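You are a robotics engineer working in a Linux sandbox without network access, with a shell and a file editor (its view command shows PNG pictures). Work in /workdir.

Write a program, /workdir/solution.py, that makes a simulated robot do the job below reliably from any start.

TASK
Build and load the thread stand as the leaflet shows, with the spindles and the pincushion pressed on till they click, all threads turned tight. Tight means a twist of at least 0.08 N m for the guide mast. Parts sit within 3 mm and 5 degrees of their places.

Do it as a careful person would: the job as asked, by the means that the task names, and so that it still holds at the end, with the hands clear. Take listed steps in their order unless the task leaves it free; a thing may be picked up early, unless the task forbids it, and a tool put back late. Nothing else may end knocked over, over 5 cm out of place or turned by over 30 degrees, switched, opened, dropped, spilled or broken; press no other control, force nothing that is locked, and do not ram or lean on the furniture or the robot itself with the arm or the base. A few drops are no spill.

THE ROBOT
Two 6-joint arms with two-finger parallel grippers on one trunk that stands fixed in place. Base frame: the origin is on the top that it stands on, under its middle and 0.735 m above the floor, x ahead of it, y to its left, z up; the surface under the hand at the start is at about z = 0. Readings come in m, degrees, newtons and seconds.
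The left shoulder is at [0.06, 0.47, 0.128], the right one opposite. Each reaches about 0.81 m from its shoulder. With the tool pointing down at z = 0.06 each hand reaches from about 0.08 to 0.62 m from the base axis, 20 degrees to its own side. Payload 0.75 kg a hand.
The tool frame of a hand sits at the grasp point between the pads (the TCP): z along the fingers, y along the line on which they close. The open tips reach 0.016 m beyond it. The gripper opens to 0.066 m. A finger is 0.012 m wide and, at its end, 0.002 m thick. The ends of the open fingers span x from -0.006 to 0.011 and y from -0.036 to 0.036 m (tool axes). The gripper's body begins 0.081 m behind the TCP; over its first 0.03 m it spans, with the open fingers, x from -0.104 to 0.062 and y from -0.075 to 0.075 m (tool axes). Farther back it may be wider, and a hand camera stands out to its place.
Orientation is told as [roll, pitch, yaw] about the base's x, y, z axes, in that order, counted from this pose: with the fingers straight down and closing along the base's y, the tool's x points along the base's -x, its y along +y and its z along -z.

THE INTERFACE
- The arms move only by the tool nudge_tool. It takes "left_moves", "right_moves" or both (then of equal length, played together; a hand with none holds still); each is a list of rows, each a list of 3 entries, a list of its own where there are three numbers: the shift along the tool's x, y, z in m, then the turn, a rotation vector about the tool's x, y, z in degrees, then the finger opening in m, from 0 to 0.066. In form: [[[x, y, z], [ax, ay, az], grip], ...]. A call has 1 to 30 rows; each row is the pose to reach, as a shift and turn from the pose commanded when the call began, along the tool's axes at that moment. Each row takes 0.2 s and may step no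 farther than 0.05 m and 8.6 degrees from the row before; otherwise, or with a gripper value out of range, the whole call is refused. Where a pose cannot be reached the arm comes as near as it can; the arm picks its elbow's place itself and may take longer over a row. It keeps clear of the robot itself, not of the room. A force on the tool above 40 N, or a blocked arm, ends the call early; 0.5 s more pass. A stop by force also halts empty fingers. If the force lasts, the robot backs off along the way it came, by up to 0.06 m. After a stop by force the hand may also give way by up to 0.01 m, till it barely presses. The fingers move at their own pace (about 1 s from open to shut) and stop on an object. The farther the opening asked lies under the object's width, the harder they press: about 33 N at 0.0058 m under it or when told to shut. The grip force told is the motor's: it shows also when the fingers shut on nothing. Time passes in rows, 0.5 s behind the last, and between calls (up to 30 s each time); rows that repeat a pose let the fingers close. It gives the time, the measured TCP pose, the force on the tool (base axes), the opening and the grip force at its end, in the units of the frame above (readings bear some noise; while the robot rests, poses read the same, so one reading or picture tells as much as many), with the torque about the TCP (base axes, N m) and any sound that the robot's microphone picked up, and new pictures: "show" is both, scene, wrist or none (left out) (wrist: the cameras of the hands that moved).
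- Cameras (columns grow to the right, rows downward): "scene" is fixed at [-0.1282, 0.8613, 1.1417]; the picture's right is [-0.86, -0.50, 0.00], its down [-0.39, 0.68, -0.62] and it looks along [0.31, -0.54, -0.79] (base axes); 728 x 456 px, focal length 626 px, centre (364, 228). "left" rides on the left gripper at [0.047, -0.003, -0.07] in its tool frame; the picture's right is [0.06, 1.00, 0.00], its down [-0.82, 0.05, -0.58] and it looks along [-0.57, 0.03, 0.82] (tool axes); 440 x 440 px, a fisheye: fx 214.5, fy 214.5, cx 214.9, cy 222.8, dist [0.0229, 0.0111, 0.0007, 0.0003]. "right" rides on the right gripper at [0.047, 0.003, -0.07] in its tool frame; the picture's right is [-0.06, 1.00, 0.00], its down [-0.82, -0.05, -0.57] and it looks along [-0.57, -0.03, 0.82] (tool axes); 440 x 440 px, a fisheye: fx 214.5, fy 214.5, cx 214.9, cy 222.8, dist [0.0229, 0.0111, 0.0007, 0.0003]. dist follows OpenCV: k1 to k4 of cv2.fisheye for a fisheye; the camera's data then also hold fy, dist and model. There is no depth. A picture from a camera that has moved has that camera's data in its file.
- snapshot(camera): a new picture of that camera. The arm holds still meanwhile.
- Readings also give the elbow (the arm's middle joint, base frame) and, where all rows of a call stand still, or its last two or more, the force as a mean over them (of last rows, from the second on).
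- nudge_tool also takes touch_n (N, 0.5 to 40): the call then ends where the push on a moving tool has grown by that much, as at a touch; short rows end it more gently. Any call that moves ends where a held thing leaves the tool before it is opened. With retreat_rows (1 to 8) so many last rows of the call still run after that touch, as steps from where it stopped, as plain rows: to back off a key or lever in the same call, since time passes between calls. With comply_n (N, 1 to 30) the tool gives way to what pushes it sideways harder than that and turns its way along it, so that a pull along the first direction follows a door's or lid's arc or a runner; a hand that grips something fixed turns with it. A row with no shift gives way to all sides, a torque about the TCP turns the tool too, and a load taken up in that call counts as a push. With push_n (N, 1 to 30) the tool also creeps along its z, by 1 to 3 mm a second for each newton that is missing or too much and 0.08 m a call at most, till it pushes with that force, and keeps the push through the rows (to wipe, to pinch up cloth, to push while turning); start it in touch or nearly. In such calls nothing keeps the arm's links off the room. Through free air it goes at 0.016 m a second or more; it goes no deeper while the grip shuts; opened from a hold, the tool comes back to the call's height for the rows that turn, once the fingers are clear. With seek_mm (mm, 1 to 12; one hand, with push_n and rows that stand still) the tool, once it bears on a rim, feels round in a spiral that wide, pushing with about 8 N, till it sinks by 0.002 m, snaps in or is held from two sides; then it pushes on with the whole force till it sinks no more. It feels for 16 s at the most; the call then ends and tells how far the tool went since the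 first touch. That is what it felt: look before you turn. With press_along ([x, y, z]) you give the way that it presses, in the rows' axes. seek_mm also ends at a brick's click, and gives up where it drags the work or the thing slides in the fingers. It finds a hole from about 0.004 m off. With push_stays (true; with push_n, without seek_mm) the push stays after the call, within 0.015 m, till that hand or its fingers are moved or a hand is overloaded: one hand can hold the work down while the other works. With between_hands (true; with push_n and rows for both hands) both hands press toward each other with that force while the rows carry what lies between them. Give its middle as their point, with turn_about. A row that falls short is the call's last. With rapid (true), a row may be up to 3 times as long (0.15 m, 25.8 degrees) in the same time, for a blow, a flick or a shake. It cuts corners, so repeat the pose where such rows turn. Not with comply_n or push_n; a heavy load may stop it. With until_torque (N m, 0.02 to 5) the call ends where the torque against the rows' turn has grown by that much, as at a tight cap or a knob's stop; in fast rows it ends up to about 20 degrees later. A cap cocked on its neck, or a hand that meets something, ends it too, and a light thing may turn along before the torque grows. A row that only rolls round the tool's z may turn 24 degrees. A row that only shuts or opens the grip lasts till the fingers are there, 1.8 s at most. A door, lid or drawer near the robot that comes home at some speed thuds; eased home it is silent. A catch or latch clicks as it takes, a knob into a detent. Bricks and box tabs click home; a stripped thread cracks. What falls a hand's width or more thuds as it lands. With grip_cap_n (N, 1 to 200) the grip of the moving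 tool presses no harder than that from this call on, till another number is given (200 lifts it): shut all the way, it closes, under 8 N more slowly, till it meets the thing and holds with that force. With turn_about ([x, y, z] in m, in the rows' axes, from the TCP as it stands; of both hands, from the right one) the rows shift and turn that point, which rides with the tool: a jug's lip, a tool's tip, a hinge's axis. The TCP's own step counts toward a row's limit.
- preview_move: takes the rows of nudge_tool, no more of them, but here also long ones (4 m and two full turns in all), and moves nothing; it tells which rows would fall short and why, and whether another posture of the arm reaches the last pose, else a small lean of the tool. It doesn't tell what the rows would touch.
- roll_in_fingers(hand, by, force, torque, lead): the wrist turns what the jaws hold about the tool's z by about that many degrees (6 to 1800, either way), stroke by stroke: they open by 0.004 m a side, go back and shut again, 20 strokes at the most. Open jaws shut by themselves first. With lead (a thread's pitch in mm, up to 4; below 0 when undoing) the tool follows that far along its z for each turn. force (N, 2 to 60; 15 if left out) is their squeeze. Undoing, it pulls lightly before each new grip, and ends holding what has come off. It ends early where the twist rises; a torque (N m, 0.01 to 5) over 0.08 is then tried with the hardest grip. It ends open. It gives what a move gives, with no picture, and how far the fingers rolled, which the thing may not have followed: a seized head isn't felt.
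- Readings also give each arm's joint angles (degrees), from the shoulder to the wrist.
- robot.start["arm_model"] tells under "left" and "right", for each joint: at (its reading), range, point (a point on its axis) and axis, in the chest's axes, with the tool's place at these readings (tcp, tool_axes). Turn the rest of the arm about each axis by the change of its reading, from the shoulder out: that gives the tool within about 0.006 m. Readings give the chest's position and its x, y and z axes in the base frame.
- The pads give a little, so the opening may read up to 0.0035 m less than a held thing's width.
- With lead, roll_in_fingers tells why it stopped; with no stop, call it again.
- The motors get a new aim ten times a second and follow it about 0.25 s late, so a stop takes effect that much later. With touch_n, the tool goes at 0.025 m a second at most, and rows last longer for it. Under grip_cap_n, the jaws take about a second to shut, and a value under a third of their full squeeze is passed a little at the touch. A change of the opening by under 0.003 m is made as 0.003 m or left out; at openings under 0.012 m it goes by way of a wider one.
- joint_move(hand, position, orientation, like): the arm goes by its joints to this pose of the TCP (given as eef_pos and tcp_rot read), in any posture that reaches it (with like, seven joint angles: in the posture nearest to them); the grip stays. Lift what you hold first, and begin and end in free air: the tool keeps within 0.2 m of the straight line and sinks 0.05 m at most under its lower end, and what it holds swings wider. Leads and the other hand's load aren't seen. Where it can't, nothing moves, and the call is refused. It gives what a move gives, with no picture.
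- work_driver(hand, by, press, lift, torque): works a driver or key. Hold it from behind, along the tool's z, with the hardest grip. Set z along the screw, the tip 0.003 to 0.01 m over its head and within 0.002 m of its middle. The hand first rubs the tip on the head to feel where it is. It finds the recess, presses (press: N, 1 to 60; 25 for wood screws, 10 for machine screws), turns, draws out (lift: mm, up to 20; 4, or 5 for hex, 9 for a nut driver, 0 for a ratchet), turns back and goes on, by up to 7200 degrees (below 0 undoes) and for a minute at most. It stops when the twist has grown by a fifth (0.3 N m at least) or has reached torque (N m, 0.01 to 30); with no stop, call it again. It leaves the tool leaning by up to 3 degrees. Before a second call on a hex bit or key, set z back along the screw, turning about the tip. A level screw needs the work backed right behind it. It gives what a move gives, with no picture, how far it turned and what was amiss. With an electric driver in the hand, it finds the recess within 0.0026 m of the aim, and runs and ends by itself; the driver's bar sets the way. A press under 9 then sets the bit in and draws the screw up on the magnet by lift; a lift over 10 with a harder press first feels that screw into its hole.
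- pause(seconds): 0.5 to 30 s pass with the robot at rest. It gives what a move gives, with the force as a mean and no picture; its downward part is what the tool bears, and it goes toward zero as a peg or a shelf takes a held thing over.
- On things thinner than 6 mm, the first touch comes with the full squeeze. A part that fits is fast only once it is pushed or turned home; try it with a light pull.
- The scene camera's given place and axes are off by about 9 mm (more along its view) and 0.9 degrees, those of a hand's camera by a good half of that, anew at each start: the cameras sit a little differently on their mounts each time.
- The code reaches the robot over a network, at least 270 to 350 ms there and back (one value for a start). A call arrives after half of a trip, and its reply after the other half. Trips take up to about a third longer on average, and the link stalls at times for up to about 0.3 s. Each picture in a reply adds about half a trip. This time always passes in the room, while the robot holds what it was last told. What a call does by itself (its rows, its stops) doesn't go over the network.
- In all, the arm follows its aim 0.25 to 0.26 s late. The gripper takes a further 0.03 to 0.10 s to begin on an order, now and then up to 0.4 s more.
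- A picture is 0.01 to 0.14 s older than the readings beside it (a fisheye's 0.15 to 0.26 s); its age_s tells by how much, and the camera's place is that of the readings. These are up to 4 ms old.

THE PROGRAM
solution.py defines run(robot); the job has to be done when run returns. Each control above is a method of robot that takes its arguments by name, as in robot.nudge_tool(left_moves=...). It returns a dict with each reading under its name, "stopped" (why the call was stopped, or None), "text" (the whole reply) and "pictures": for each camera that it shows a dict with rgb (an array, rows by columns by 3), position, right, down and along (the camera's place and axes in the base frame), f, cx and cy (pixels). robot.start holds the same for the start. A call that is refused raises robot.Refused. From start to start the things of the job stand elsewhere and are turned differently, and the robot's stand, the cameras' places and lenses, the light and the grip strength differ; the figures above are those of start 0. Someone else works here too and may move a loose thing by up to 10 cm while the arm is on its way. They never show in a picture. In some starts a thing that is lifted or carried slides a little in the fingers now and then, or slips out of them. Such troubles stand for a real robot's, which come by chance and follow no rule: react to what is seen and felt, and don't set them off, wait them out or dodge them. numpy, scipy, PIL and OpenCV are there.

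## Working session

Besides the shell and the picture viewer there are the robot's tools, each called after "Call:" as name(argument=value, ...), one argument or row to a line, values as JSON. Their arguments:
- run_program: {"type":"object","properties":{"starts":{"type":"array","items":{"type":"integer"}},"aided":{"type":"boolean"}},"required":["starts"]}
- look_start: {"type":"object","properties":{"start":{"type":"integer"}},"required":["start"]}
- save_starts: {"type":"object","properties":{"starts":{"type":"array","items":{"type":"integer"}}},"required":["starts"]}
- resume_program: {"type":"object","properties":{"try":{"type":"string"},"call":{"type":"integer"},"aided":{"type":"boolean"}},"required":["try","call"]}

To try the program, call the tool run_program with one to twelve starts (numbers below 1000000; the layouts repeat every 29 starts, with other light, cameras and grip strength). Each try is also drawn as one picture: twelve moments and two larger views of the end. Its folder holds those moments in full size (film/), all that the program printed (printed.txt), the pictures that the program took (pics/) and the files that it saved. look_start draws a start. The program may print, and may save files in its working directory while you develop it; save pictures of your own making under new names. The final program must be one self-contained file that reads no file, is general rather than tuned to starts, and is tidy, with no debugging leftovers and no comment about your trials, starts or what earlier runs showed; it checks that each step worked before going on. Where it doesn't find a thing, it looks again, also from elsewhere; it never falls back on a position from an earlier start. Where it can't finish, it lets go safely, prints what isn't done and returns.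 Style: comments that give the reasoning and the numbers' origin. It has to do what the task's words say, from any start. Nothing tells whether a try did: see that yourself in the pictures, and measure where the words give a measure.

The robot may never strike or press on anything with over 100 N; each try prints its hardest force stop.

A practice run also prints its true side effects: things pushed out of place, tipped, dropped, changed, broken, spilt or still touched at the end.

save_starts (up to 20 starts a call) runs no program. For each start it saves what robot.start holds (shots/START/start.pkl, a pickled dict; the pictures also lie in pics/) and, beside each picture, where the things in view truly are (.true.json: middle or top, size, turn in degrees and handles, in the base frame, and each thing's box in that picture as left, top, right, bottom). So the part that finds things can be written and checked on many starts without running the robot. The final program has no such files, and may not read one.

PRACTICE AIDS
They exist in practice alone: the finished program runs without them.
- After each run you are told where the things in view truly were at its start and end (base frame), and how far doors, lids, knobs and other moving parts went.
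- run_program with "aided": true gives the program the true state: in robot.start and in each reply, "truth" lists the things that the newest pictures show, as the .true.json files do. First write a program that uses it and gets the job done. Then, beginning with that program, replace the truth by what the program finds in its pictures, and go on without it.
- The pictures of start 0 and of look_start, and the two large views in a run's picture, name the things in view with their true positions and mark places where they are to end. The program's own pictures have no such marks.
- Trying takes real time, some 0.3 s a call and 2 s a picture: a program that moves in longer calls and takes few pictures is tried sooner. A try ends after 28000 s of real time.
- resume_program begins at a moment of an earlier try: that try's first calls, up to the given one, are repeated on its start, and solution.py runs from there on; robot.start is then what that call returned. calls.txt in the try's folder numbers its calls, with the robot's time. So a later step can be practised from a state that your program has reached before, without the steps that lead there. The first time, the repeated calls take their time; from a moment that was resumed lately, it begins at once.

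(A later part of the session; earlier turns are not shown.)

Call:
run_program(
  starts=[58,59,60,61,62,65,66,69,71,74,80,84],
  aided=true,
)

```text
start 58: the program ran to its end; ended at 2783 s after 1666 calls; force stops 0; side effects: none; picture: runs/034_start58/film.png
truly, at the start (base frame, m): thread stand base middle [0.399, -0.003, 0.024], turned -179.0 degrees; cone holder middle [0.347, 0.147, 0.024], turned -18.0 degrees; quilting thread cone middle [0.502, -0.246, 0.042], turned -2.0 degrees; large metal bobbin middle [0.36, -0.21, 0.015], turned 90.0 degrees; cone holder middle [0.375, 0.33, 0.024], turned 90.0 degrees; quilting thread cone middle [0.441, -0.126, 0.042], turned 126.0 degrees; large metal bobbin middle [0.32, -0.332, 0.015], turned 14.0 degrees; cone holder middle [0.317, 0.207, 0.024], turned 81.0 degrees; quilting thread cone middle [0.545, -0.39, 0.039], turned -48.0 degrees; large metal bobbin middle [0.369, -0.124, 0.015], turned 166.0 degrees; thread guide bar middle [0.304, 0.413, 0.014], turned -76.0 degrees; steel spindle middle [0.47, 0.375, 0.058], turned 90.0 degrees; steel spindle middle [0.47, 0.33, 0.058], turned 90.0 degrees; steel spindle middle [0.47, 0.285, 0.058], turned 90.0 degrees; guide mast middle [0.47, 0.42, 0.088], turned 90.0 degrees; guide mast middle [0.47, 0.24, 0.088], turned 90.0 degrees
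truly, at the end (base frame, m): thread stand base middle [0.274, 0.131, 0.024], turned 90.0 degrees; quilting thread cone middle [0.274, 0.063, 0.06], turned 154.0 degrees; large metal bobbin middle [0.32, 0.062, 0.029], turned -103.0 degrees; quilting thread cone middle [0.274, 0.129, 0.06], turned -156.0 degrees; large metal bobbin middle [0.32, 0.13, 0.029], turned 176.0 degrees; quilting thread cone middle [0.274, 0.199, 0.06], turned 73.0 degrees; large metal bobbin middle [0.32, 0.199, 0.029], turned -78.0 degrees; thread guide bar middle [0.226, 0.13, 0.163], turned -90.0 degrees; steel spindle middle [0.274, 0.199, 0.058], turned 104.0 degrees; steel spindle middle [0.274, 0.131, 0.058], turned 104.0 degrees; guide mast middle [0.227, 0.021, 0.098], turned 65.0 degrees; guide mast middle [0.227, 0.241, 0.098], turned 70.0 degrees; red pincushion middle [0.317, 0.241, 0.037], turned -120.0 degrees; drilled parts block middle [0.464, 0.332, 0.02], turned -90.0 degrees; thread project board middle [0.38, 0.05, 0.005], turned -90.0 degrees
mast: the cone holder is no longer where it was
mast: the mast slipped out of the left hand
spindle: the spindle doesn't go on
cone holder: the cone holder doesn't go on
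DONE
calls 1666 cpu 254 t 2782.3

start 59: the program ran to its end; ended at 1977 s after 1185 calls; force stops 0; side effects: none; picture: runs/034_start59/film.png
truly, at the start (base frame, m): thread stand base middle [0.472, 0.054, 0.024], turned 84.0 degrees; cone holder middle [0.389, 0.351, 0.024], turned -32.0 degrees; quilting thread cone middle [0.523, -0.275, 0.042], turned -44.0 degrees; large metal bobbin middle [0.314, -0.218, 0.015], turned -43.0 degrees; cone holder middle [0.395, 0.454, 0.024], turned -85.0 degrees; quilting thread cone middle [0.502, -0.144, 0.042], turned -80.0 degrees; large metal bobbin middle [0.348, -0.292, 0.015], turned -85.0 degrees; cone holder middle [0.56, 0.402, 0.021], turned 169.0 degrees; quilting thread cone middle [0.383, -0.472, 0.033], turned -101.0 degrees; large metal bobbin middle [0.312, -0.16, 0.015], turned 162.0 degrees; thread guide bar middle [0.211, 0.151, 0.014], turned 81.0 degrees; steel spindle middle [0.47, 0.375, 0.058], turned 90.0 degrees; steel spindle middle [0.47, 0.33, 0.058], turned 90.0 degrees; steel spindle middle [0.47, 0.285, 0.058], turned 90.0 degrees; guide mast middle [0.47, 0.42, 0.088], turned 90.0 degrees; guide mast middle [0.47, 0.24, 0.088], turned 90.0 degrees
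truly, at the end (base frame, m): thread stand base middle [0.334, 0.151, 0.024], turned 90.0 degrees; quilting thread cone middle [0.334, 0.081, 0.06], turned 4.0 degrees; large metal bobbin middle [0.38, 0.083, 0.029], turned -12.0 degrees; quilting thread cone middle [0.334, 0.151, 0.06], turned -39.0 degrees; large metal bobbin middle [0.38, 0.151, 0.029], turned -43.0 degrees; quilting thread cone middle [0.334, 0.22, 0.06], turned -83.0 degrees; large metal bobbin middle [0.38, 0.219, 0.029], turned 116.0 degrees; thread guide bar middle [0.287, 0.15, 0.163], turned 90.0 degrees; steel spindle middle [0.334, 0.219, 0.058], turned 24.0 degrees; steel spindle middle [0.334, 0.151, 0.058], turned 111.0 degrees; guide mast middle [0.287, 0.041, 0.098], turned 31.0 degrees; guide mast middle [0.287, 0.261, 0.098], turned 80.0 degrees; red pincushion middle [0.377, 0.261, 0.037], turned 138.0 degrees; drilled parts block middle [0.466, 0.332, 0.02], turned -91.0 degrees; thread project board middle [0.38, 0.05, 0.005], turned -90.0 degrees
pink cone: the pink cone is no longer where it was
DONE
calls 1185 cpu 192 t 1976.7

start 60: the program ran to its end; ended at 2335 s after 1372 calls; force stops 0; side effects: none; picture: runs/034_start60/film.png
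truly, at the start (base frame, m): thread stand base middle [0.381, 0.024, 0.024], turned 178.0 degrees; cone holder middle [0.386, 0.349, 0.024], turned -98.0 degrees; quilting thread cone middle [0.469, -0.494, 0.039], turned -16.0 degrees; large metal bobbin middle [0.325, -0.438, 0.015], turned -50.0 degrees; cone holder middle [0.564, 0.217, 0.02], turned 114.0 degrees; quilting thread cone middle [0.515, -0.21, 0.042], turned -145.0 degrees; large metal bobbin middle [0.317, -0.305, 0.015], turned -140.0 degrees; cone holder middle [0.561, 0.325, 0.021], turned -84.0 degrees; quilting thread cone middle [0.51, -0.392, 0.042], turned -32.0 degrees; large metal bobbin middle [0.365, -0.135, 0.015], turned 125.0 degrees; thread guide bar middle [0.25, 0.283, 0.014], turned -46.0 degrees; steel spindle middle [0.47, 0.275, 0.058], turned 90.0 degrees; steel spindle middle [0.47, 0.23, 0.058], turned 90.0 degrees; steel spindle middle [0.47, 0.185, 0.058], turned 90.0 degrees; guide mast middle [0.47, 0.32, 0.088], turned 90.0 degrees; guide mast middle [0.47, 0.14, 0.088], turned 90.0 degrees
truly, at the end (base frame, m): thread stand base middle [0.31, 0.163, 0.024], turned 105.0 degrees; quilting thread cone middle [0.328, 0.096, 0.06], turned 161.0 degrees; large metal bobbin middle [0.372, 0.11, 0.029], turned 48.0 degrees; quilting thread cone middle [0.311, 0.163, 0.06], turned -49.0 degrees; large metal bobbin middle [0.354, 0.176, 0.029], turned -83.0 degrees; quilting thread cone middle [0.29, 0.229, 0.06], turned -43.0 degrees; large metal bobbin middle [0.336, 0.24, 0.029], turned 133.0 degrees; thread guide bar middle [0.265, 0.15, 0.163], turned -75.0 degrees; steel spindle middle [0.328, 0.097, 0.058], turned -177.0 degrees; steel spindle middle [0.31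, 0.163, 0.058], turned 115.0 degrees; steel spindle middle [0.292, 0.228, 0.058], turned -22.0 degrees; guide mast middle [0.294, 0.044, 0.098], turned 35.0 degrees; guide mast middle [0.235, 0.256, 0.098], turned 76.0 degrees; red pincushion middle [0.322, 0.28, 0.037], turned 106.0 degrees; drilled parts block middle [0.467, 0.23, 0.02], turned -90.0 degrees; thread project board middle [0.38, -0.05, 0.005], turned -90.0 degrees
cone holder: the cone holder is no longer where it was
DONE
calls 1372 cpu 229 t 2334.9

start 61: the program ran to its end; ended at 1943 s after 1171 calls; force stops 0; side effects: none; picture: runs/034_start61/film.png
truly, at the start (base frame, m): thread stand base middle [0.38, 0.05, 0.024], turned -90.0 degrees; cone holder middle [0.405, 0.416, 0.024], turned 72.0 degrees; quilting thread cone middle [0.451, -0.47, 0.033], turned 84.0 degrees; large metal bobbin middle [0.327, -0.177, 0.015], turned 62.0 degrees; cone holder middle [0.342, 0.257, 0.024], turned -73.0 degrees; quilting thread cone middle [0.511, 0.086, 0.042], turned 54.0 degrees; large metal bobbin middle [0.358, -0.294, 0.015], turned -152.0 degrees; cone holder middle [0.531, 0.435, 0.024], turned -178.0 degrees; quilting thread cone middle [0.497, -0.316, 0.042], turned 164.0 degrees; large metal bobbin middle [0.359, -0.368, 0.015], turned 177.0 degrees; thread guide bar middle [0.249, 0.126, 0.014], turned 105.0 degrees; steel spindle middle [0.47, 0.375, 0.058], turned 90.0 degrees; steel spindle middle [0.47, 0.33, 0.058], turned 90.0 degrees; steel spindle middle [0.47, 0.285, 0.058], turned 90.0 degrees; guide mast middle [0.47, 0.42, 0.088], turned 90.0 degrees; guide mast middle [0.47, 0.24, 0.088], turned 90.0 degrees
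truly, at the end (base frame, m): thread stand base middle [0.287, 0.174, 0.024], turned -89.0 degrees; quilting thread cone middle [0.285, 0.243, 0.06], turned -154.0 degrees; large metal bobbin middle [0.239, 0.242, 0.029], turned 148.0 degrees; quilting thread cone middle [0.287, 0.173, 0.06], turned 120.0 degrees; large metal bobbin middle [0.241, 0.174, 0.029], turned -41.0 degrees; quilting thread cone middle [0.286, 0.105, 0.06], turned 108.0 degrees; large metal bobbin middle [0.241, 0.106, 0.029], turned -124.0 degrees; thread guide bar middle [0.334, 0.175, 0.163], turned 91.0 degrees; steel spindle middle [0.287, 0.106, 0.058], turned -77.0 degrees; steel spindle middle [0.287, 0.174, 0.058], turned 125.0 degrees; steel spindle middle [0.286, 0.242, 0.058], turned 62.0 degrees; guide mast middle [0.332, 0.285, 0.098], turned 91.0 degrees; guide mast middle [0.335, 0.065, 0.098], turned 41.0 degrees; red pincushion middle [0.245, 0.064, 0.037], turned -14.0 degrees; drilled parts block middle [0.469, 0.331, 0.02], turned -90.0 degrees; thread project board middle [0.38, 0.05, 0.005], turned -90.0 degrees
mast: the cone holder is no longer where it was
DONE
calls 1171 cpu 174 t 1942.7

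start 62: the program ran to its end; ended at 2050 s after 1253 calls; force stops 0; side effects: none; picture: runs/034_start62/film.png
truly, at the start (base frame, m): thread stand base middle [0.38, 0.05, 0.024], turned -90.0 degrees; cone holder middle [0.388, 0.336, 0.024], turned -87.0 degrees; quilting thread cone middle [0.446, -0.465, 0.033], turned 110.0 degrees; large metal bobbin middle [0.347, -0.378, 0.015], turned 7.0 degrees; cone holder middle [0.435, 0.492, 0.02], turned -64.0 degrees; quilting thread cone middle [0.494, -0.021, 0.042], turned -147.0 degrees; large metal bobbin middle [0.321, -0.111, 0.015], turned -1.0 degrees; cone holder middle [0.368, 0.234, 0.024], turned -155.0 degrees; quilting thread cone middle [0.432, -0.34, 0.042], turned 3.0 degrees; large metal bobbin middle [0.348, -0.218, 0.015], turned -172.0 degrees; thread guide bar middle [0.224, 0.317, 0.014], turned -137.0 degrees; steel spindle middle [0.47, 0.375, 0.058], turned 90.0 degrees; steel spindle middle [0.47, 0.33, 0.058], turned 90.0 degrees; steel spindle middle [0.47, 0.285, 0.058], turned 90.0 degrees; guide mast middle [0.47, 0.42, 0.088], turned 90.0 degrees; guide mast middle [0.47, 0.24, 0.088], turned 90.0 degrees
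truly, at the end (base frame, m): thread stand base middle [0.29, 0.165, 0.024], turned -106.0 degrees; quilting thread cone middle [0.31, 0.23, 0.06], turned -116.0 degrees; large metal bobbin middle [0.266, 0.243, 0.029], turned 121.0 degrees; quilting thread cone middle [0.29, 0.165, 0.06], turned -107.0 degrees; large metal bobbin middle [0.246, 0.178, 0.029], turned 95.0 degrees; quilting thread cone middle [0.27, 0.099, 0.06], turned 146.0 degrees; large metal bobbin middle [0.227, 0.113, 0.029], turned -79.0 degrees; thread guide bar middle [0.335, 0.152, 0.163], turned 74.0 degrees; steel spindle middle [0.29, 0.165, 0.058], turned 104.0 degrees; steel spindle middle [0.309, 0.23, 0.058], turned 45.0 degrees; guide mast middle [0.366, 0.257, 0.098], turned 64.0 degrees; guide mast middle [0.304, 0.046, 0.098], turned 66.0 degrees; drilled parts block middle [0.468, 0.331, 0.02], turned -90.0 degrees; thread project board middle [0.38, 0.05, 0.005], turned -90.0 degrees
beige cone: the beige cone slipped out of the left hand
pink cone: the pink cone sticks on its way down
DONE
calls 1253 cpu 182 t 2049.8

start 65: the program ran to its end; ended at 2605 s after 1719 calls; force stops 0; side effects: none; picture: runs/034_start65/film.png
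truly, at the start (base frame, m): thread stand base middle [0.383, -0.001, 0.024], turned -90.0 degrees; cone holder middle [0.398, 0.271, 0.024], turned -176.0 degrees; quilting thread cone middle [0.54, -0.392, 0.042], turned 128.0 degrees; large metal bobbin middle [0.315, -0.18, 0.015], turned -162.0 degrees; cone holder middle [0.357, 0.171, 0.024], turned -12.0 degrees; quilting thread cone middle [0.517, -0.168, 0.042], turned 48.0 degrees; large metal bobbin middle [0.337, -0.35, 0.015], turned -178.0 degrees; cone holder middle [0.541, 0.319, 0.024], turned -88.0 degrees; quilting thread cone middle [0.399, -0.45, 0.038], turned 78.0 degrees; large metal bobbin middle [0.35, -0.306, 0.015], turned 47.0 degrees; thread guide bar middle [0.226, 0.26, 0.014], turned 118.0 degrees; steel spindle middle [0.474, 0.323, 0.058], turned 90.0 degrees; steel spindle middle [0.474, 0.278, 0.058], turned 90.0 degrees; steel spindle middle [0.474, 0.233, 0.058], turned 90.0 degrees; guide mast middle [0.474, 0.368, 0.088], turned 90.0 degrees; guide mast middle [0.473, 0.188, 0.088], turned 90.0 degrees
truly, at the end (base frame, m): thread stand base middle [0.264, 0.163, 0.024], turned -90.0 degrees; quilting thread cone middle [0.264, 0.231, 0.06], turned -85.0 degrees; large metal bobbin middle [0.219, 0.232, 0.029], turned -53.0 degrees; quilting thread cone middle [0.265, 0.163, 0.06], turned 139.0 degrees; large metal bobbin middle [0.219, 0.163, 0.029], turned -70.0 degrees; quilting thread cone middle [0.264, 0.095, 0.06], turned -141.0 degrees; large metal bobbin middle [0.218, 0.095, 0.029], turned 117.0 degrees; thread guide bar middle [0.312, 0.162, 0.163], turned 90.0 degrees; steel spindle middle [0.264, 0.163, 0.058], turned 126.0 degrees; steel spindle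 middle [0.264, 0.231, 0.058], turned 69.0 degrees; guide mast middle [0.311, 0.273, 0.098], turned 60.0 degrees; guide mast middle [0.311, 0.053, 0.098], turned 80.0 degrees; red pincushion middle [0.221, 0.053, 0.037], turned -50.0 degrees; drilled parts block middle [0.471, 0.281, 0.02], turned -90.0 degrees; thread project board middle [0.383, -0.001, 0.005], turned -90.0 degrees
spindle: the spindle doesn't go on
cone holder: the cone holder doesn't go on
cone holder: the cone holder doesn't go on
DONE
calls 1719 cpu 195 t 2604.5

start 66: the program ran to its end; ended at 2082 s after 1325 calls; force stops 0; side effects: none; picture: runs/034_start66/film.png
truly, at the start (base frame, m): thread stand base middle [0.38, -0.05, 0.024], turned -90.0 degrees; cone holder middle [0.351, 0.153, 0.024], turned -76.0 degrees; quilting thread cone middle [0.546, -0.329, 0.042], turned 176.0 degrees; large metal bobbin middle [0.36, -0.31, 0.015], turned 90.0 degrees; cone holder middle [0.548, 0.332, 0.024], turned 172.0 degrees; quilting thread cone middle [0.505, -0.133, 0.042], turned 7.0 degrees; large metal bobbin middle [0.32, -0.436, 0.015], turned 170.0 degrees; cone holder middle [0.373, 0.216, 0.024], turned 7.0 degrees; quilting thread cone middle [0.428, -0.495, 0.039], turned -15.0 degrees; large metal bobbin middle [0.336, -0.252, 0.015], turned 67.0 degrees; thread guide bar middle [0.212, 0.276, 0.014], turned 136.0 degrees; steel spindle middle [0.47, 0.275, 0.058], turned 90.0 degrees; steel spindle middle [0.47, 0.23, 0.058], turned 90.0 degrees; steel spindle middle [0.47, 0.185, 0.058], turned 90.0 degrees; guide mast middle [0.47, 0.32, 0.088], turned 90.0 degrees; guide mast middle [0.47, 0.14, 0.088], turned 90.0 degrees
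truly, at the end (base frame, m): thread stand base middle [0.271, 0.173, 0.024], turned -91.0 degrees; quilting thread cone middle [0.273, 0.241, 0.06], turned -43.0 degrees; large metal bobbin middle [0.226, 0.241, 0.029], turned -124.0 degrees; quilting thread cone middle [0.27, 0.171, 0.06], turned 104.0 degrees; large metal bobbin middle [0.224, 0.173, 0.029], turned -32.0 degrees; quilting thread cone middle [0.269, 0.103, 0.06], turned 106.0 degrees; large metal bobbin middle [0.224, 0.105, 0.029], turned 160.0 degrees; thread guide bar middle [0.317, 0.173, 0.163], turned 89.0 degrees; steel spindle middle [0.271, 0.241, 0.058], turned 69.0 degrees; steel spindle middle [0.271, 0.173, 0.058], turned 129.0 degrees; guide mast middle [0.319, 0.282, 0.098], turned 77.0 degrees; guide mast middle [0.317, 0.062, 0.098], turned 11.0 degrees; red pincushion middle [0.227, 0.063, 0.037], turned 24.0 degrees; drilled parts block middle [0.468, 0.231, 0.02], turned -90.0 degrees; thread project board middle [0.38, -0.05, 0.005], turned -90.0 degrees
DONE
calls 1325 cpu 204 t 2081.7

start 69: the program ran to its end; ended at 2271 s after 1451 calls; force stops 0; side effects: none; picture: runs/034_start69/film.png
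truly, at the start (base frame, m): thread stand base middle [0.412, 0.059, 0.024], turned -94.0 degrees; cone holder middle [0.329, 0.255, 0.024], turned 116.0 degrees; quilting thread cone middle [0.421, -0.2, 0.042], turned -50.0 degrees; large metal bobbin middle [0.356, -0.201, 0.015], turned 90.0 degrees; cone holder middle [0.338, 0.392, 0.024], turned 9.0 degrees; quilting thread cone middle [0.5, -0.148, 0.042], turned 3.0 degrees; large metal bobbin middle [0.366, -0.362, 0.015], turned -56.0 degrees; cone holder middle [0.536, 0.296, 0.024], turned -106.0 degrees; quilting thread cone middle [0.544, -0.268, 0.042], turned -23.0 degrees; large metal bobbin middle [0.357, -0.141, 0.015], turned 90.0 degrees; thread guide bar middle [0.188, 0.274, 0.01], turned -99.0 degrees; steel spindle middle [0.471, 0.383, 0.058], turned 90.0 degrees; steel spindle middle [0.47, 0.338, 0.058], turned 90.0 degrees; steel spindle middle [0.47, 0.293, 0.058], turned 90.0 degrees; guide mast middle [0.471, 0.428, 0.088], turned 90.0 degrees; guide mast middle [0.47, 0.248, 0.088], turned 90.0 degrees
truly, at the end (base frame, m): thread stand base middle [0.313, 0.21, 0.024], turned -91.0 degrees; quilting thread cone middle [0.315, 0.277, 0.06], turned 40.0 degrees; large metal bobbin middle [0.269, 0.279, 0.029], turned -178.0 degrees; quilting thread cone middle [0.315, 0.21, 0.06], turned 33.0 degrees; large metal bobbin middle [0.267, 0.211, 0.029], turned 57.0 degrees; quilting thread cone middle [0.313, 0.143, 0.06], turned -63.0 degrees; thread guide bar middle [0.361, 0.209, 0.163], turned -91.0 degrees; steel spindle middle [0.313, 0.21, 0.058], turned 121.0 degrees; steel spindle middle [0.314, 0.278, 0.058], turned 61.0 degrees; guide mast middle [0.362, 0.319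, 0.098], turned 71.0 degrees; guide mast middle [0.359, 0.099, 0.098], turned 79.0 degrees; red pincushion middle [0.269, 0.101, 0.037], turned 125.0 degrees; drilled parts block middle [0.467, 0.34, 0.02], turned -90.0 degrees; thread project board middle [0.378, 0.06, 0.005], turned -90.0 degrees
DONE
calls 1451 cpu 187 t 2270.7

start 71: the program ran to its end; ended at 2101 s after 1299 calls; force stops 0; side effects: none; picture: runs/034_start71/film.png
truly, at the start (base frame, m): thread stand base middle [0.378, 0.065, 0.024], turned -90.0 degrees; cone holder middle [0.34, 0.505, 0.021], turned 117.0 degrees; quilting thread cone middle [0.397, -0.328, 0.042], turned -121.0 degrees; large metal bobbin middle [0.339, -0.191, 0.015], turned 4.0 degrees; cone holder middle [0.557, 0.464, 0.021], turned 151.0 degrees; quilting thread cone middle [0.494, 0.023, 0.042], turned 73.0 degrees; large metal bobbin middle [0.36, -0.255, 0.015], turned 90.0 degrees; cone holder middle [0.344, 0.277, 0.024], turned 125.0 degrees; quilting thread cone middle [0.549, -0.336, 0.042], turned -115.0 degrees; large metal bobbin middle [0.316, -0.292, 0.015], turned -153.0 degrees; thread guide bar middle [0.249, 0.288, 0.014], turned -75.0 degrees; steel spindle middle [0.466, 0.39, 0.058], turned 90.0 degrees; steel spindle middle [0.466, 0.345, 0.058], turned 90.0 degrees; steel spindle middle [0.467, 0.3, 0.058], turned 90.0 degrees; guide mast middle [0.466, 0.435, 0.088], turned 90.0 degrees; guide mast middle [0.467, 0.255, 0.088], turned 90.0 degrees
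truly, at the end (base frame, m): thread stand base middle [0.292, 0.171, 0.024], turned -90.0 degrees; quilting thread cone middle [0.293, 0.239, 0.06], turned 11.0 degrees; large metal bobbin middle [0.247, 0.239, 0.029], turned 104.0 degrees; quilting thread cone middle [0.294, 0.171, 0.06], turned 130.0 degrees; large metal bobbin middle [0.247, 0.172, 0.029], turned -151.0 degrees; quilting thread cone middle [0.291, 0.103, 0.06], turned -23.0 degrees; large metal bobbin middle [0.245, 0.104, 0.029], turned -109.0 degrees; thread guide bar middle [0.34, 0.171, 0.163], turned -90.0 degrees; steel spindle middle [0.292, 0.103, 0.058], turned -77.0 degrees; steel spindle middle [0.292, 0.171, 0.058], turned 121.0 degrees; steel spindle middle [0.292, 0.239, 0.058], turned 62.0 degrees; guide mast middle [0.339, 0.281, 0.098], turned 71.0 degrees; guide mast middle [0.339, 0.061, 0.098], turned 90.0 degrees; red pincushion middle [0.249, 0.061, 0.037], turned 157.0 degrees; drilled parts block middle [0.462, 0.346, 0.02], turned -90.0 degrees; thread project board middle [0.378, 0.065, 0.005], turned -90.0 degrees
DONE
calls 1299 cpu 167 t 2100.4

start 74: the program ran to its end; ended at 1988 s after 1264 calls; force stops 0; side effects: none; picture: runs/034_start74/film.png
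truly, at the start (base frame, m): thread stand base middle [0.427, -0.01, 0.024], turned 2.0 degrees; cone holder middle [0.394, 0.4, 0.024], turned -30.0 degrees; quilting thread cone middle [0.56, -0.372, 0.039], turned 146.0 degrees; large metal bobbin middle [0.373, -0.385, 0.012], turned -5.0 degrees; cone holder middle [0.393, 0.467, 0.024], turned -34.0 degrees; quilting thread cone middle [0.531, -0.154, 0.042], turned -13.0 degrees; large metal bobbin middle [0.326, -0.339, 0.015], turned -85.0 degrees; cone holder middle [0.384, 0.32, 0.024], turned -89.0 degrees; quilting thread cone middle [0.541, -0.261, 0.042], turned 134.0 degrees; large metal bobbin middle [0.354, -0.18, 0.015], turned 161.0 degrees; thread guide bar middle [0.239, 0.373, 0.014], turned 32.0 degrees; steel spindle middle [0.47, 0.375, 0.058], turned 90.0 degrees; steel spindle middle [0.47, 0.33, 0.058], turned 90.0 degrees; steel spindle middle [0.47, 0.285, 0.058], turned 90.0 degrees; guide mast middle [0.47, 0.42, 0.088], turned 90.0 degrees; guide mast middle [0.47, 0.24, 0.088], turned 90.0 degrees
truly, at the end (base frame, m): thread stand base middle [0.299, 0.15, 0.024], turned -27.0 degrees; quilting thread cone middle [0.24, 0.18, 0.06], turned -161.0 degrees; large metal bobbin middle [0.218, 0.141, 0.029], turned 139.0 degrees; quilting thread cone middle [0.298, 0.15, 0.06], turned 68.0 degrees; large metal bobbin middle [0.278, 0.109, 0.029], turned -102.0 degrees; quilting thread cone middle [0.359, 0.119, 0.06], turned -139.0 degrees; large metal bobbin middle [0.339, 0.078, 0.029], turned 10.0 degrees; thread guide bar middle [0.32, 0.191, 0.163], turned -27.0 degrees; steel spindle middle [0.359, 0.119, 0.058], turned -16.0 degrees; steel spindle middle [0.299,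 0.15, 0.058], turned 103.0 degrees; steel spindle middle [0.238, 0.181, 0.058], turned 127.0 degrees; guide mast middle [0.222, 0.242, 0.098], turned 53.0 degrees; guide mast middle [0.418, 0.142, 0.098], turned 81.0 degrees; red pincushion middle [0.377, 0.062, 0.037], turned -173.0 degrees; drilled parts block middle [0.468, 0.33, 0.02], turned -90.0 degrees; thread project board middle [0.38, 0.05, 0.005], turned -90.0 degrees
blue cone: the blue cone lies otherwise than it seemed
pink bobbin: the pink bobbin doesn't go on
DONE
calls 1264 cpu 167 t 1987.7

start 80: the program ran to its end; ended at 1984 s after 1217 calls; force stops 0; side effects: none; picture: runs/034_start80/film.png
truly, at the start (base frame, m): thread stand base middle [0.38, 0.05, 0.024], turned -90.0 degrees; cone holder middle [0.68, 0.396, 0.015], turned 67.0 degrees; quilting thread cone middle [0.504, -0.46, 0.033], turned -12.0 degrees; large metal bobbin middle [0.359, -0.366, 0.015], turned 89.0 degrees; cone holder middle [0.561, 0.373, 0.021], turned 47.0 degrees; quilting thread cone middle [0.518, 0.003, 0.042], turned -139.0 degrees; large metal bobbin middle [0.32, -0.201, 0.015], turned -107.0 degrees; cone holder middle [0.398, 0.453, 0.024], turned 170.0 degrees; quilting thread cone middle [0.42, -0.212, 0.042], turned -21.0 degrees; large metal bobbin middle [0.37, -0.135, 0.015], turned -88.0 degrees; thread guide bar middle [0.265, 0.439, 0.014], turned 102.0 degrees; steel spindle middle [0.47, 0.375, 0.058], turned 90.0 degrees; steel spindle middle [0.47, 0.33, 0.058], turned 90.0 degrees; steel spindle middle [0.47, 0.285, 0.058], turned 90.0 degrees; guide mast middle [0.47, 0.42, 0.088], turned 90.0 degrees; guide mast middle [0.47, 0.24, 0.088], turned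 90.0 degrees
truly, at the end (base frame, m): thread stand base middle [0.283, 0.18, 0.024], turned -88.0 degrees; quilting thread cone middle [0.281, 0.247, 0.06], turned 55.0 degrees; large metal bobbin middle [0.235, 0.247, 0.029], turned -140.0 degrees; quilting thread cone middle [0.282, 0.18, 0.06], turned -69.0 degrees; large metal bobbin middle [0.237, 0.179, 0.029], turned 5.0 degrees; quilting thread cone middle [0.284, 0.111, 0.06], turned -119.0 degrees; large metal bobbin middle [0.239, 0.111, 0.029], turned -62.0 degrees; thread guide bar middle [0.33, 0.181, 0.163], turned 92.0 degrees; steel spindle middle [0.283, 0.18, 0.058], turned 124.0 degrees; steel spindle middle [0.28, 0.248, 0.058], turned 64.0 degrees; guide mast middle [0.326, 0.292, 0.098], turned 72.0 degrees; guide mast middle [0.334, 0.072, 0.098], turned 77.0 degrees; red pincushion middle [0.244, 0.069, 0.037], turned 123.0 degrees; drilled parts block middle [0.464, 0.331, 0.02], turned -91.0 degrees; thread project board middle [0.38, 0.05, 0.005], turned -90.0 degrees
DONE
calls 1217 cpu 173 t 1983.8

start 84: the program ran to its end; ended at 2769 s after 1429 calls; force stops 0; side effects: none; picture: runs/034_start84/film.png
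truly, at the start (base frame, m): thread stand base middle [0.418, 0.084, 0.024], turned 17.0 degrees; cone holder middle [0.386, 0.461, 0.024], turned -88.0 degrees; quilting thread cone middle [0.566, -0.344, 0.039], turned -51.0 degrees; large metal bobbin middle [0.374, -0.261, 0.015], turned 24.0 degrees; cone holder middle [0.384, 0.358, 0.024], turned -167.0 degrees; quilting thread cone middle [0.408, -0.091, 0.042], turned 90.0 degrees; large metal bobbin middle [0.326, -0.361, 0.015], turned 62.0 degrees; cone holder middle [0.447, 0.495, 0.02], turned -121.0 degrees; quilting thread cone middle [0.501, -0.252, 0.042], turned -51.0 degrees; large metal bobbin middle [0.352, -0.192, 0.015], turned -94.0 degrees; thread guide bar middle [0.187, 0.175, 0.009], turned -96.0 degrees; steel spindle middle [0.47, 0.375, 0.058], turned 90.0 degrees; steel spindle middle [0.47, 0.33, 0.058], turned 90.0 degrees; steel spindle middle [0.47, 0.285, 0.058], turned 90.0 degrees; guide mast middle [0.47, 0.42, 0.088], turned 90.0 degrees; guide mast middle [0.47, 0.24, 0.088], turned 90.0 degrees
truly, at the end (base frame, m): thread stand base middle [0.29, 0.113, 0.024], turned 72.0 degrees; quilting thread cone middle [0.268, 0.049, 0.06], turned -41.0 degrees; large metal bobbin middle [0.312, 0.035, 0.029], turned -45.0 degrees; quilting thread cone middle [0.291, 0.112, 0.06], turned 161.0 degrees; large metal bobbin middle [0.333, 0.099, 0.029], turned 2.0 degrees; quilting thread cone middle [0.312, 0.178, 0.06], turned 137.0 degrees; large metal bobbin middle [0.355, 0.163, 0.029], turned -112.0 degrees; thread guide bar middle [0.246, 0.127, 0.163], turned -108.0 degrees; steel spindle middle [0.311, 0.178, 0.058], turned 83.0 degrees; steel spindle middle [0.29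, 0.113, 0.058], turned 105.0 degrees; guide mast middle [0.211, 0.024, 0.098], turned 22.0 degrees; guide mast middle [0.28, 0.233, 0.098], turned 72.0 degrees; red pincushion middle [0.365, 0.204, 0.037], turned -120.0 degrees; drilled parts block middle [0.466, 0.331, 0.02], turned -90.0 degrees; thread project board middle [0.38, 0.05, 0.005], turned -90.0 degrees
pincushion: the pincushion is no longer where it was
blue cone: the blue cone slipped out of the right hand
blue cone: the blue cone is no longer where it was
blue cone: the blue cone is no longer where it was
blue cone: no blue cone is found
blue cone: the blue cone is no longer where it was
pink cone: the pink cone slipped out of the left hand
pink cone: the pink cone slipped out of the left hand
guide bar: no hand can move the guide bar as it seems to lie
guide bar: no hand can move the guide bar as it seems to lie
guide bar: no hand can move the guide bar as it seems to lie
guide bar: no hand can move the guide bar as it seems to lie
DONE
calls 1429 cpu 342 t 2768.5
```

```bash
cd /workdir; python3 build.py; for s in 58 62 84 65; do echo "== $s"; python3 pk.py 034_start$s | tr '|' '\n' | grep '!!\|pop' | cut -c1-700; done; for s in 58 59 60 61 62 65 66 69 71 74 80 84; do echo $s $(grep -c "heard: pop" runs/034_start$s/trace.txt) $(grep "twists" runs/034_start$s/trace.txt | cut -c11-); done; python3 - <<'E'
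import cv2,numpy as np
ims=[cv2.imread(f'runs/034_start{s}/film.png')[600:,:640] for s in (62,69)]
cv2.imwrite('v/m.png',np.hstack(ims))
E
ls runs/034_start62/film
```

```text
unused: ['at_height']
2459 lines; 45 over 120
== 58
 aside !!75 the cone holder is no longer where it was 
 129 MasL0 IH[ 0.8 -0. 22.3 0.4 -0.6 -0. ] 0.13 0.55 top93 <thud stopped in row 13 (left h@136> STOP@136(stopped in row 13 (left hand): the held thing left the tool; the comma) !!136 the mast slipped out of the left hand 
 608 SpiL0 top2 -2 -1 -1 top2 -2 top2 -1 !!705 the spindle doesn't go on -1 7 <snap@754> P8 d-2 
 768 ConHolL0 <pop@787> 9 d-71 seat2.2/.73 reach[-0.4 -0.11 0.04] 0.60 reach[-0.43 -0.71 0.1 ] 0.57 <snap@808> P8 
 820 ConHolL0 -0 -0 -1 1 -0 0 -1 !!928 the cone holder doesn't go on -0 0 0 -0 9 d-71 seat1.6/.68 
 1027 ConHolL10 <pop@1051> 8 d-71 seat1.1/.74 reach[ 0.16 -0.07 0.04] 0.60 reach[0.22 0.17 0.08] 0.60 <snap@1080> P8 
== 62
 493 ConHolL0 <pop@511> 8 d-72 seat0.7/.75 reach[ 0.58 0.34 -0.05] 0.72 reach[0.25 0.22 0.07] 0.59 <snap@545> P8 
 594 ConHolL12 <pop@624> 8 d-72 seat1.0/.72 reach[-0.16 -0.14 0.01] 0.66 reach[-0.06 -0.06 0.02] 0.59 <snap@647> P8 
 756 BeiConL30 STOP@758(stopped in row 9 (left hand): the held thing left the tool; the comman) !!758 the beige cone slipped out of the left hand 
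 836 PinConR40 8 !!874 the pink cone sticks on its way down 8 <pop@922> d-4 seat1.7/.92 reach[0. 0. 0.] 0.00 reach[0. 0. 0.] 0.00 <snap@954> P8 
== 84
 aside !!232 the pincushion is no longer where it was 
 631 BluConR14 STOP@633(stopped in row 8 (right hand): the held thing left the tool; the comma) !!633 the blue cone slipped out of the right hand 
 aside !!646 the blue cone is no longer where it was 
 aside !!658 the blue cone is no longer where it was !!710 no blue cone is found 
 729 BluConR24 IH[-0.8 0. -0.2 0.1 0.6 0. ] 0.36 0.36 IH[-0.2 0.1 -0.8 0.3 0.8 0. ] 0.46 0.46 IH[-0. -0. -0. -0. 0. -0.] 0.42 0.42 !!750 the blue cone is no longer where it was 
 958 PinConL10 STOP@960(stopped in row 9 (left hand): the held thing left the tool; the comman) !!960 the pink cone slipped out of the left hand 
 1035 PinConL8 STOP@1037(stopped in row 9 (left hand): the held thing left the tool; the comman) !!1037 the pink cone slipped out of the left hand 
 1315 PinBobL10 8 d-0 seat2.2/.81 !!1352 no hand can move the guide bar as it seems to lie !!1356 no hand can move the guide bar as it seems to lie !!1361 no hand can move the guide bar as it seems to lie !!1366 no hand can move the guide bar as it seems to lie 
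== 65
 522 SpiL0 top2 -0 IH[ 2.8 -0.2 -0.2 -0.1 3.6 -0. ] 0.71 0.77 top2 -1 -2 -1 -1 -2 !!617 the spindle doesn't go on 7 <snap@653> P8 d-2 
 779 ConHolL0 0 0 -2 -0 1 -0 -0 !!880 the cone holder doesn't go on -0 -0 -0 -0 -1 -0 -0 !!970 the cone holder doesn't go on 1 1 0 8 d-72 seat0.4/.77 
58 2 [0.11, 0.1, 0.1, 0.2] [0.18, 0.19, 0.21, 0.11]
59 2 [0.15, 0.19, 0.15, 0.05] [0.22, 0.15, 0.14, 0.07]
60 3 [0.04, 0.17, 0.24, 0.12] [0.02, 0.11, 0.18, 0.12]
61 1 [0.1, 0.19, 0.22, 0.1] [0.12, 0.18, 0.22, 0.06]
62 3 [0.12, 0.15, 0.21, 0.18] [0.12, 0.21, 0.21, 0.14]
65 0 [0.11, 0.1, 0.14, 0.14] [0.11, 0.06, 0.06, 0.13]
66 3 [0.19, 0.09, 0.05, 0.13] [0.09, 0.11, 0.25, 0.2]
69 2 [0.09, 0.15, 0.19, 0.19] [0.1, 0.11, 0.08, 0.04] [0.13, 0.15, 0.18, 0.17]
71 4 [0.18, 0.09, 0.19, 0.22] [0.21, 0.13, 0.11, 0.12]
74 2 [0.13, 0.05, 0.06, 0.13] [0.1, 0.18, 0.17, 0.11]
80 2 [0.18, 0.14, 0.21, 0.23] [0.13, 0.2, 0.19, 0.15]
84 0 [0.16, 0.2, 0.22, 0.15] [0.18, 0.15, 0.1, 0.07]
00_0s.png
01_51s.png
02_131s.png
03_191s.png
04_313s.png
05_493s.png
06_748s.png
07_975s.png
08_1202s.png
09_1407s.png
10_1731s.png
11_2050s.png
```

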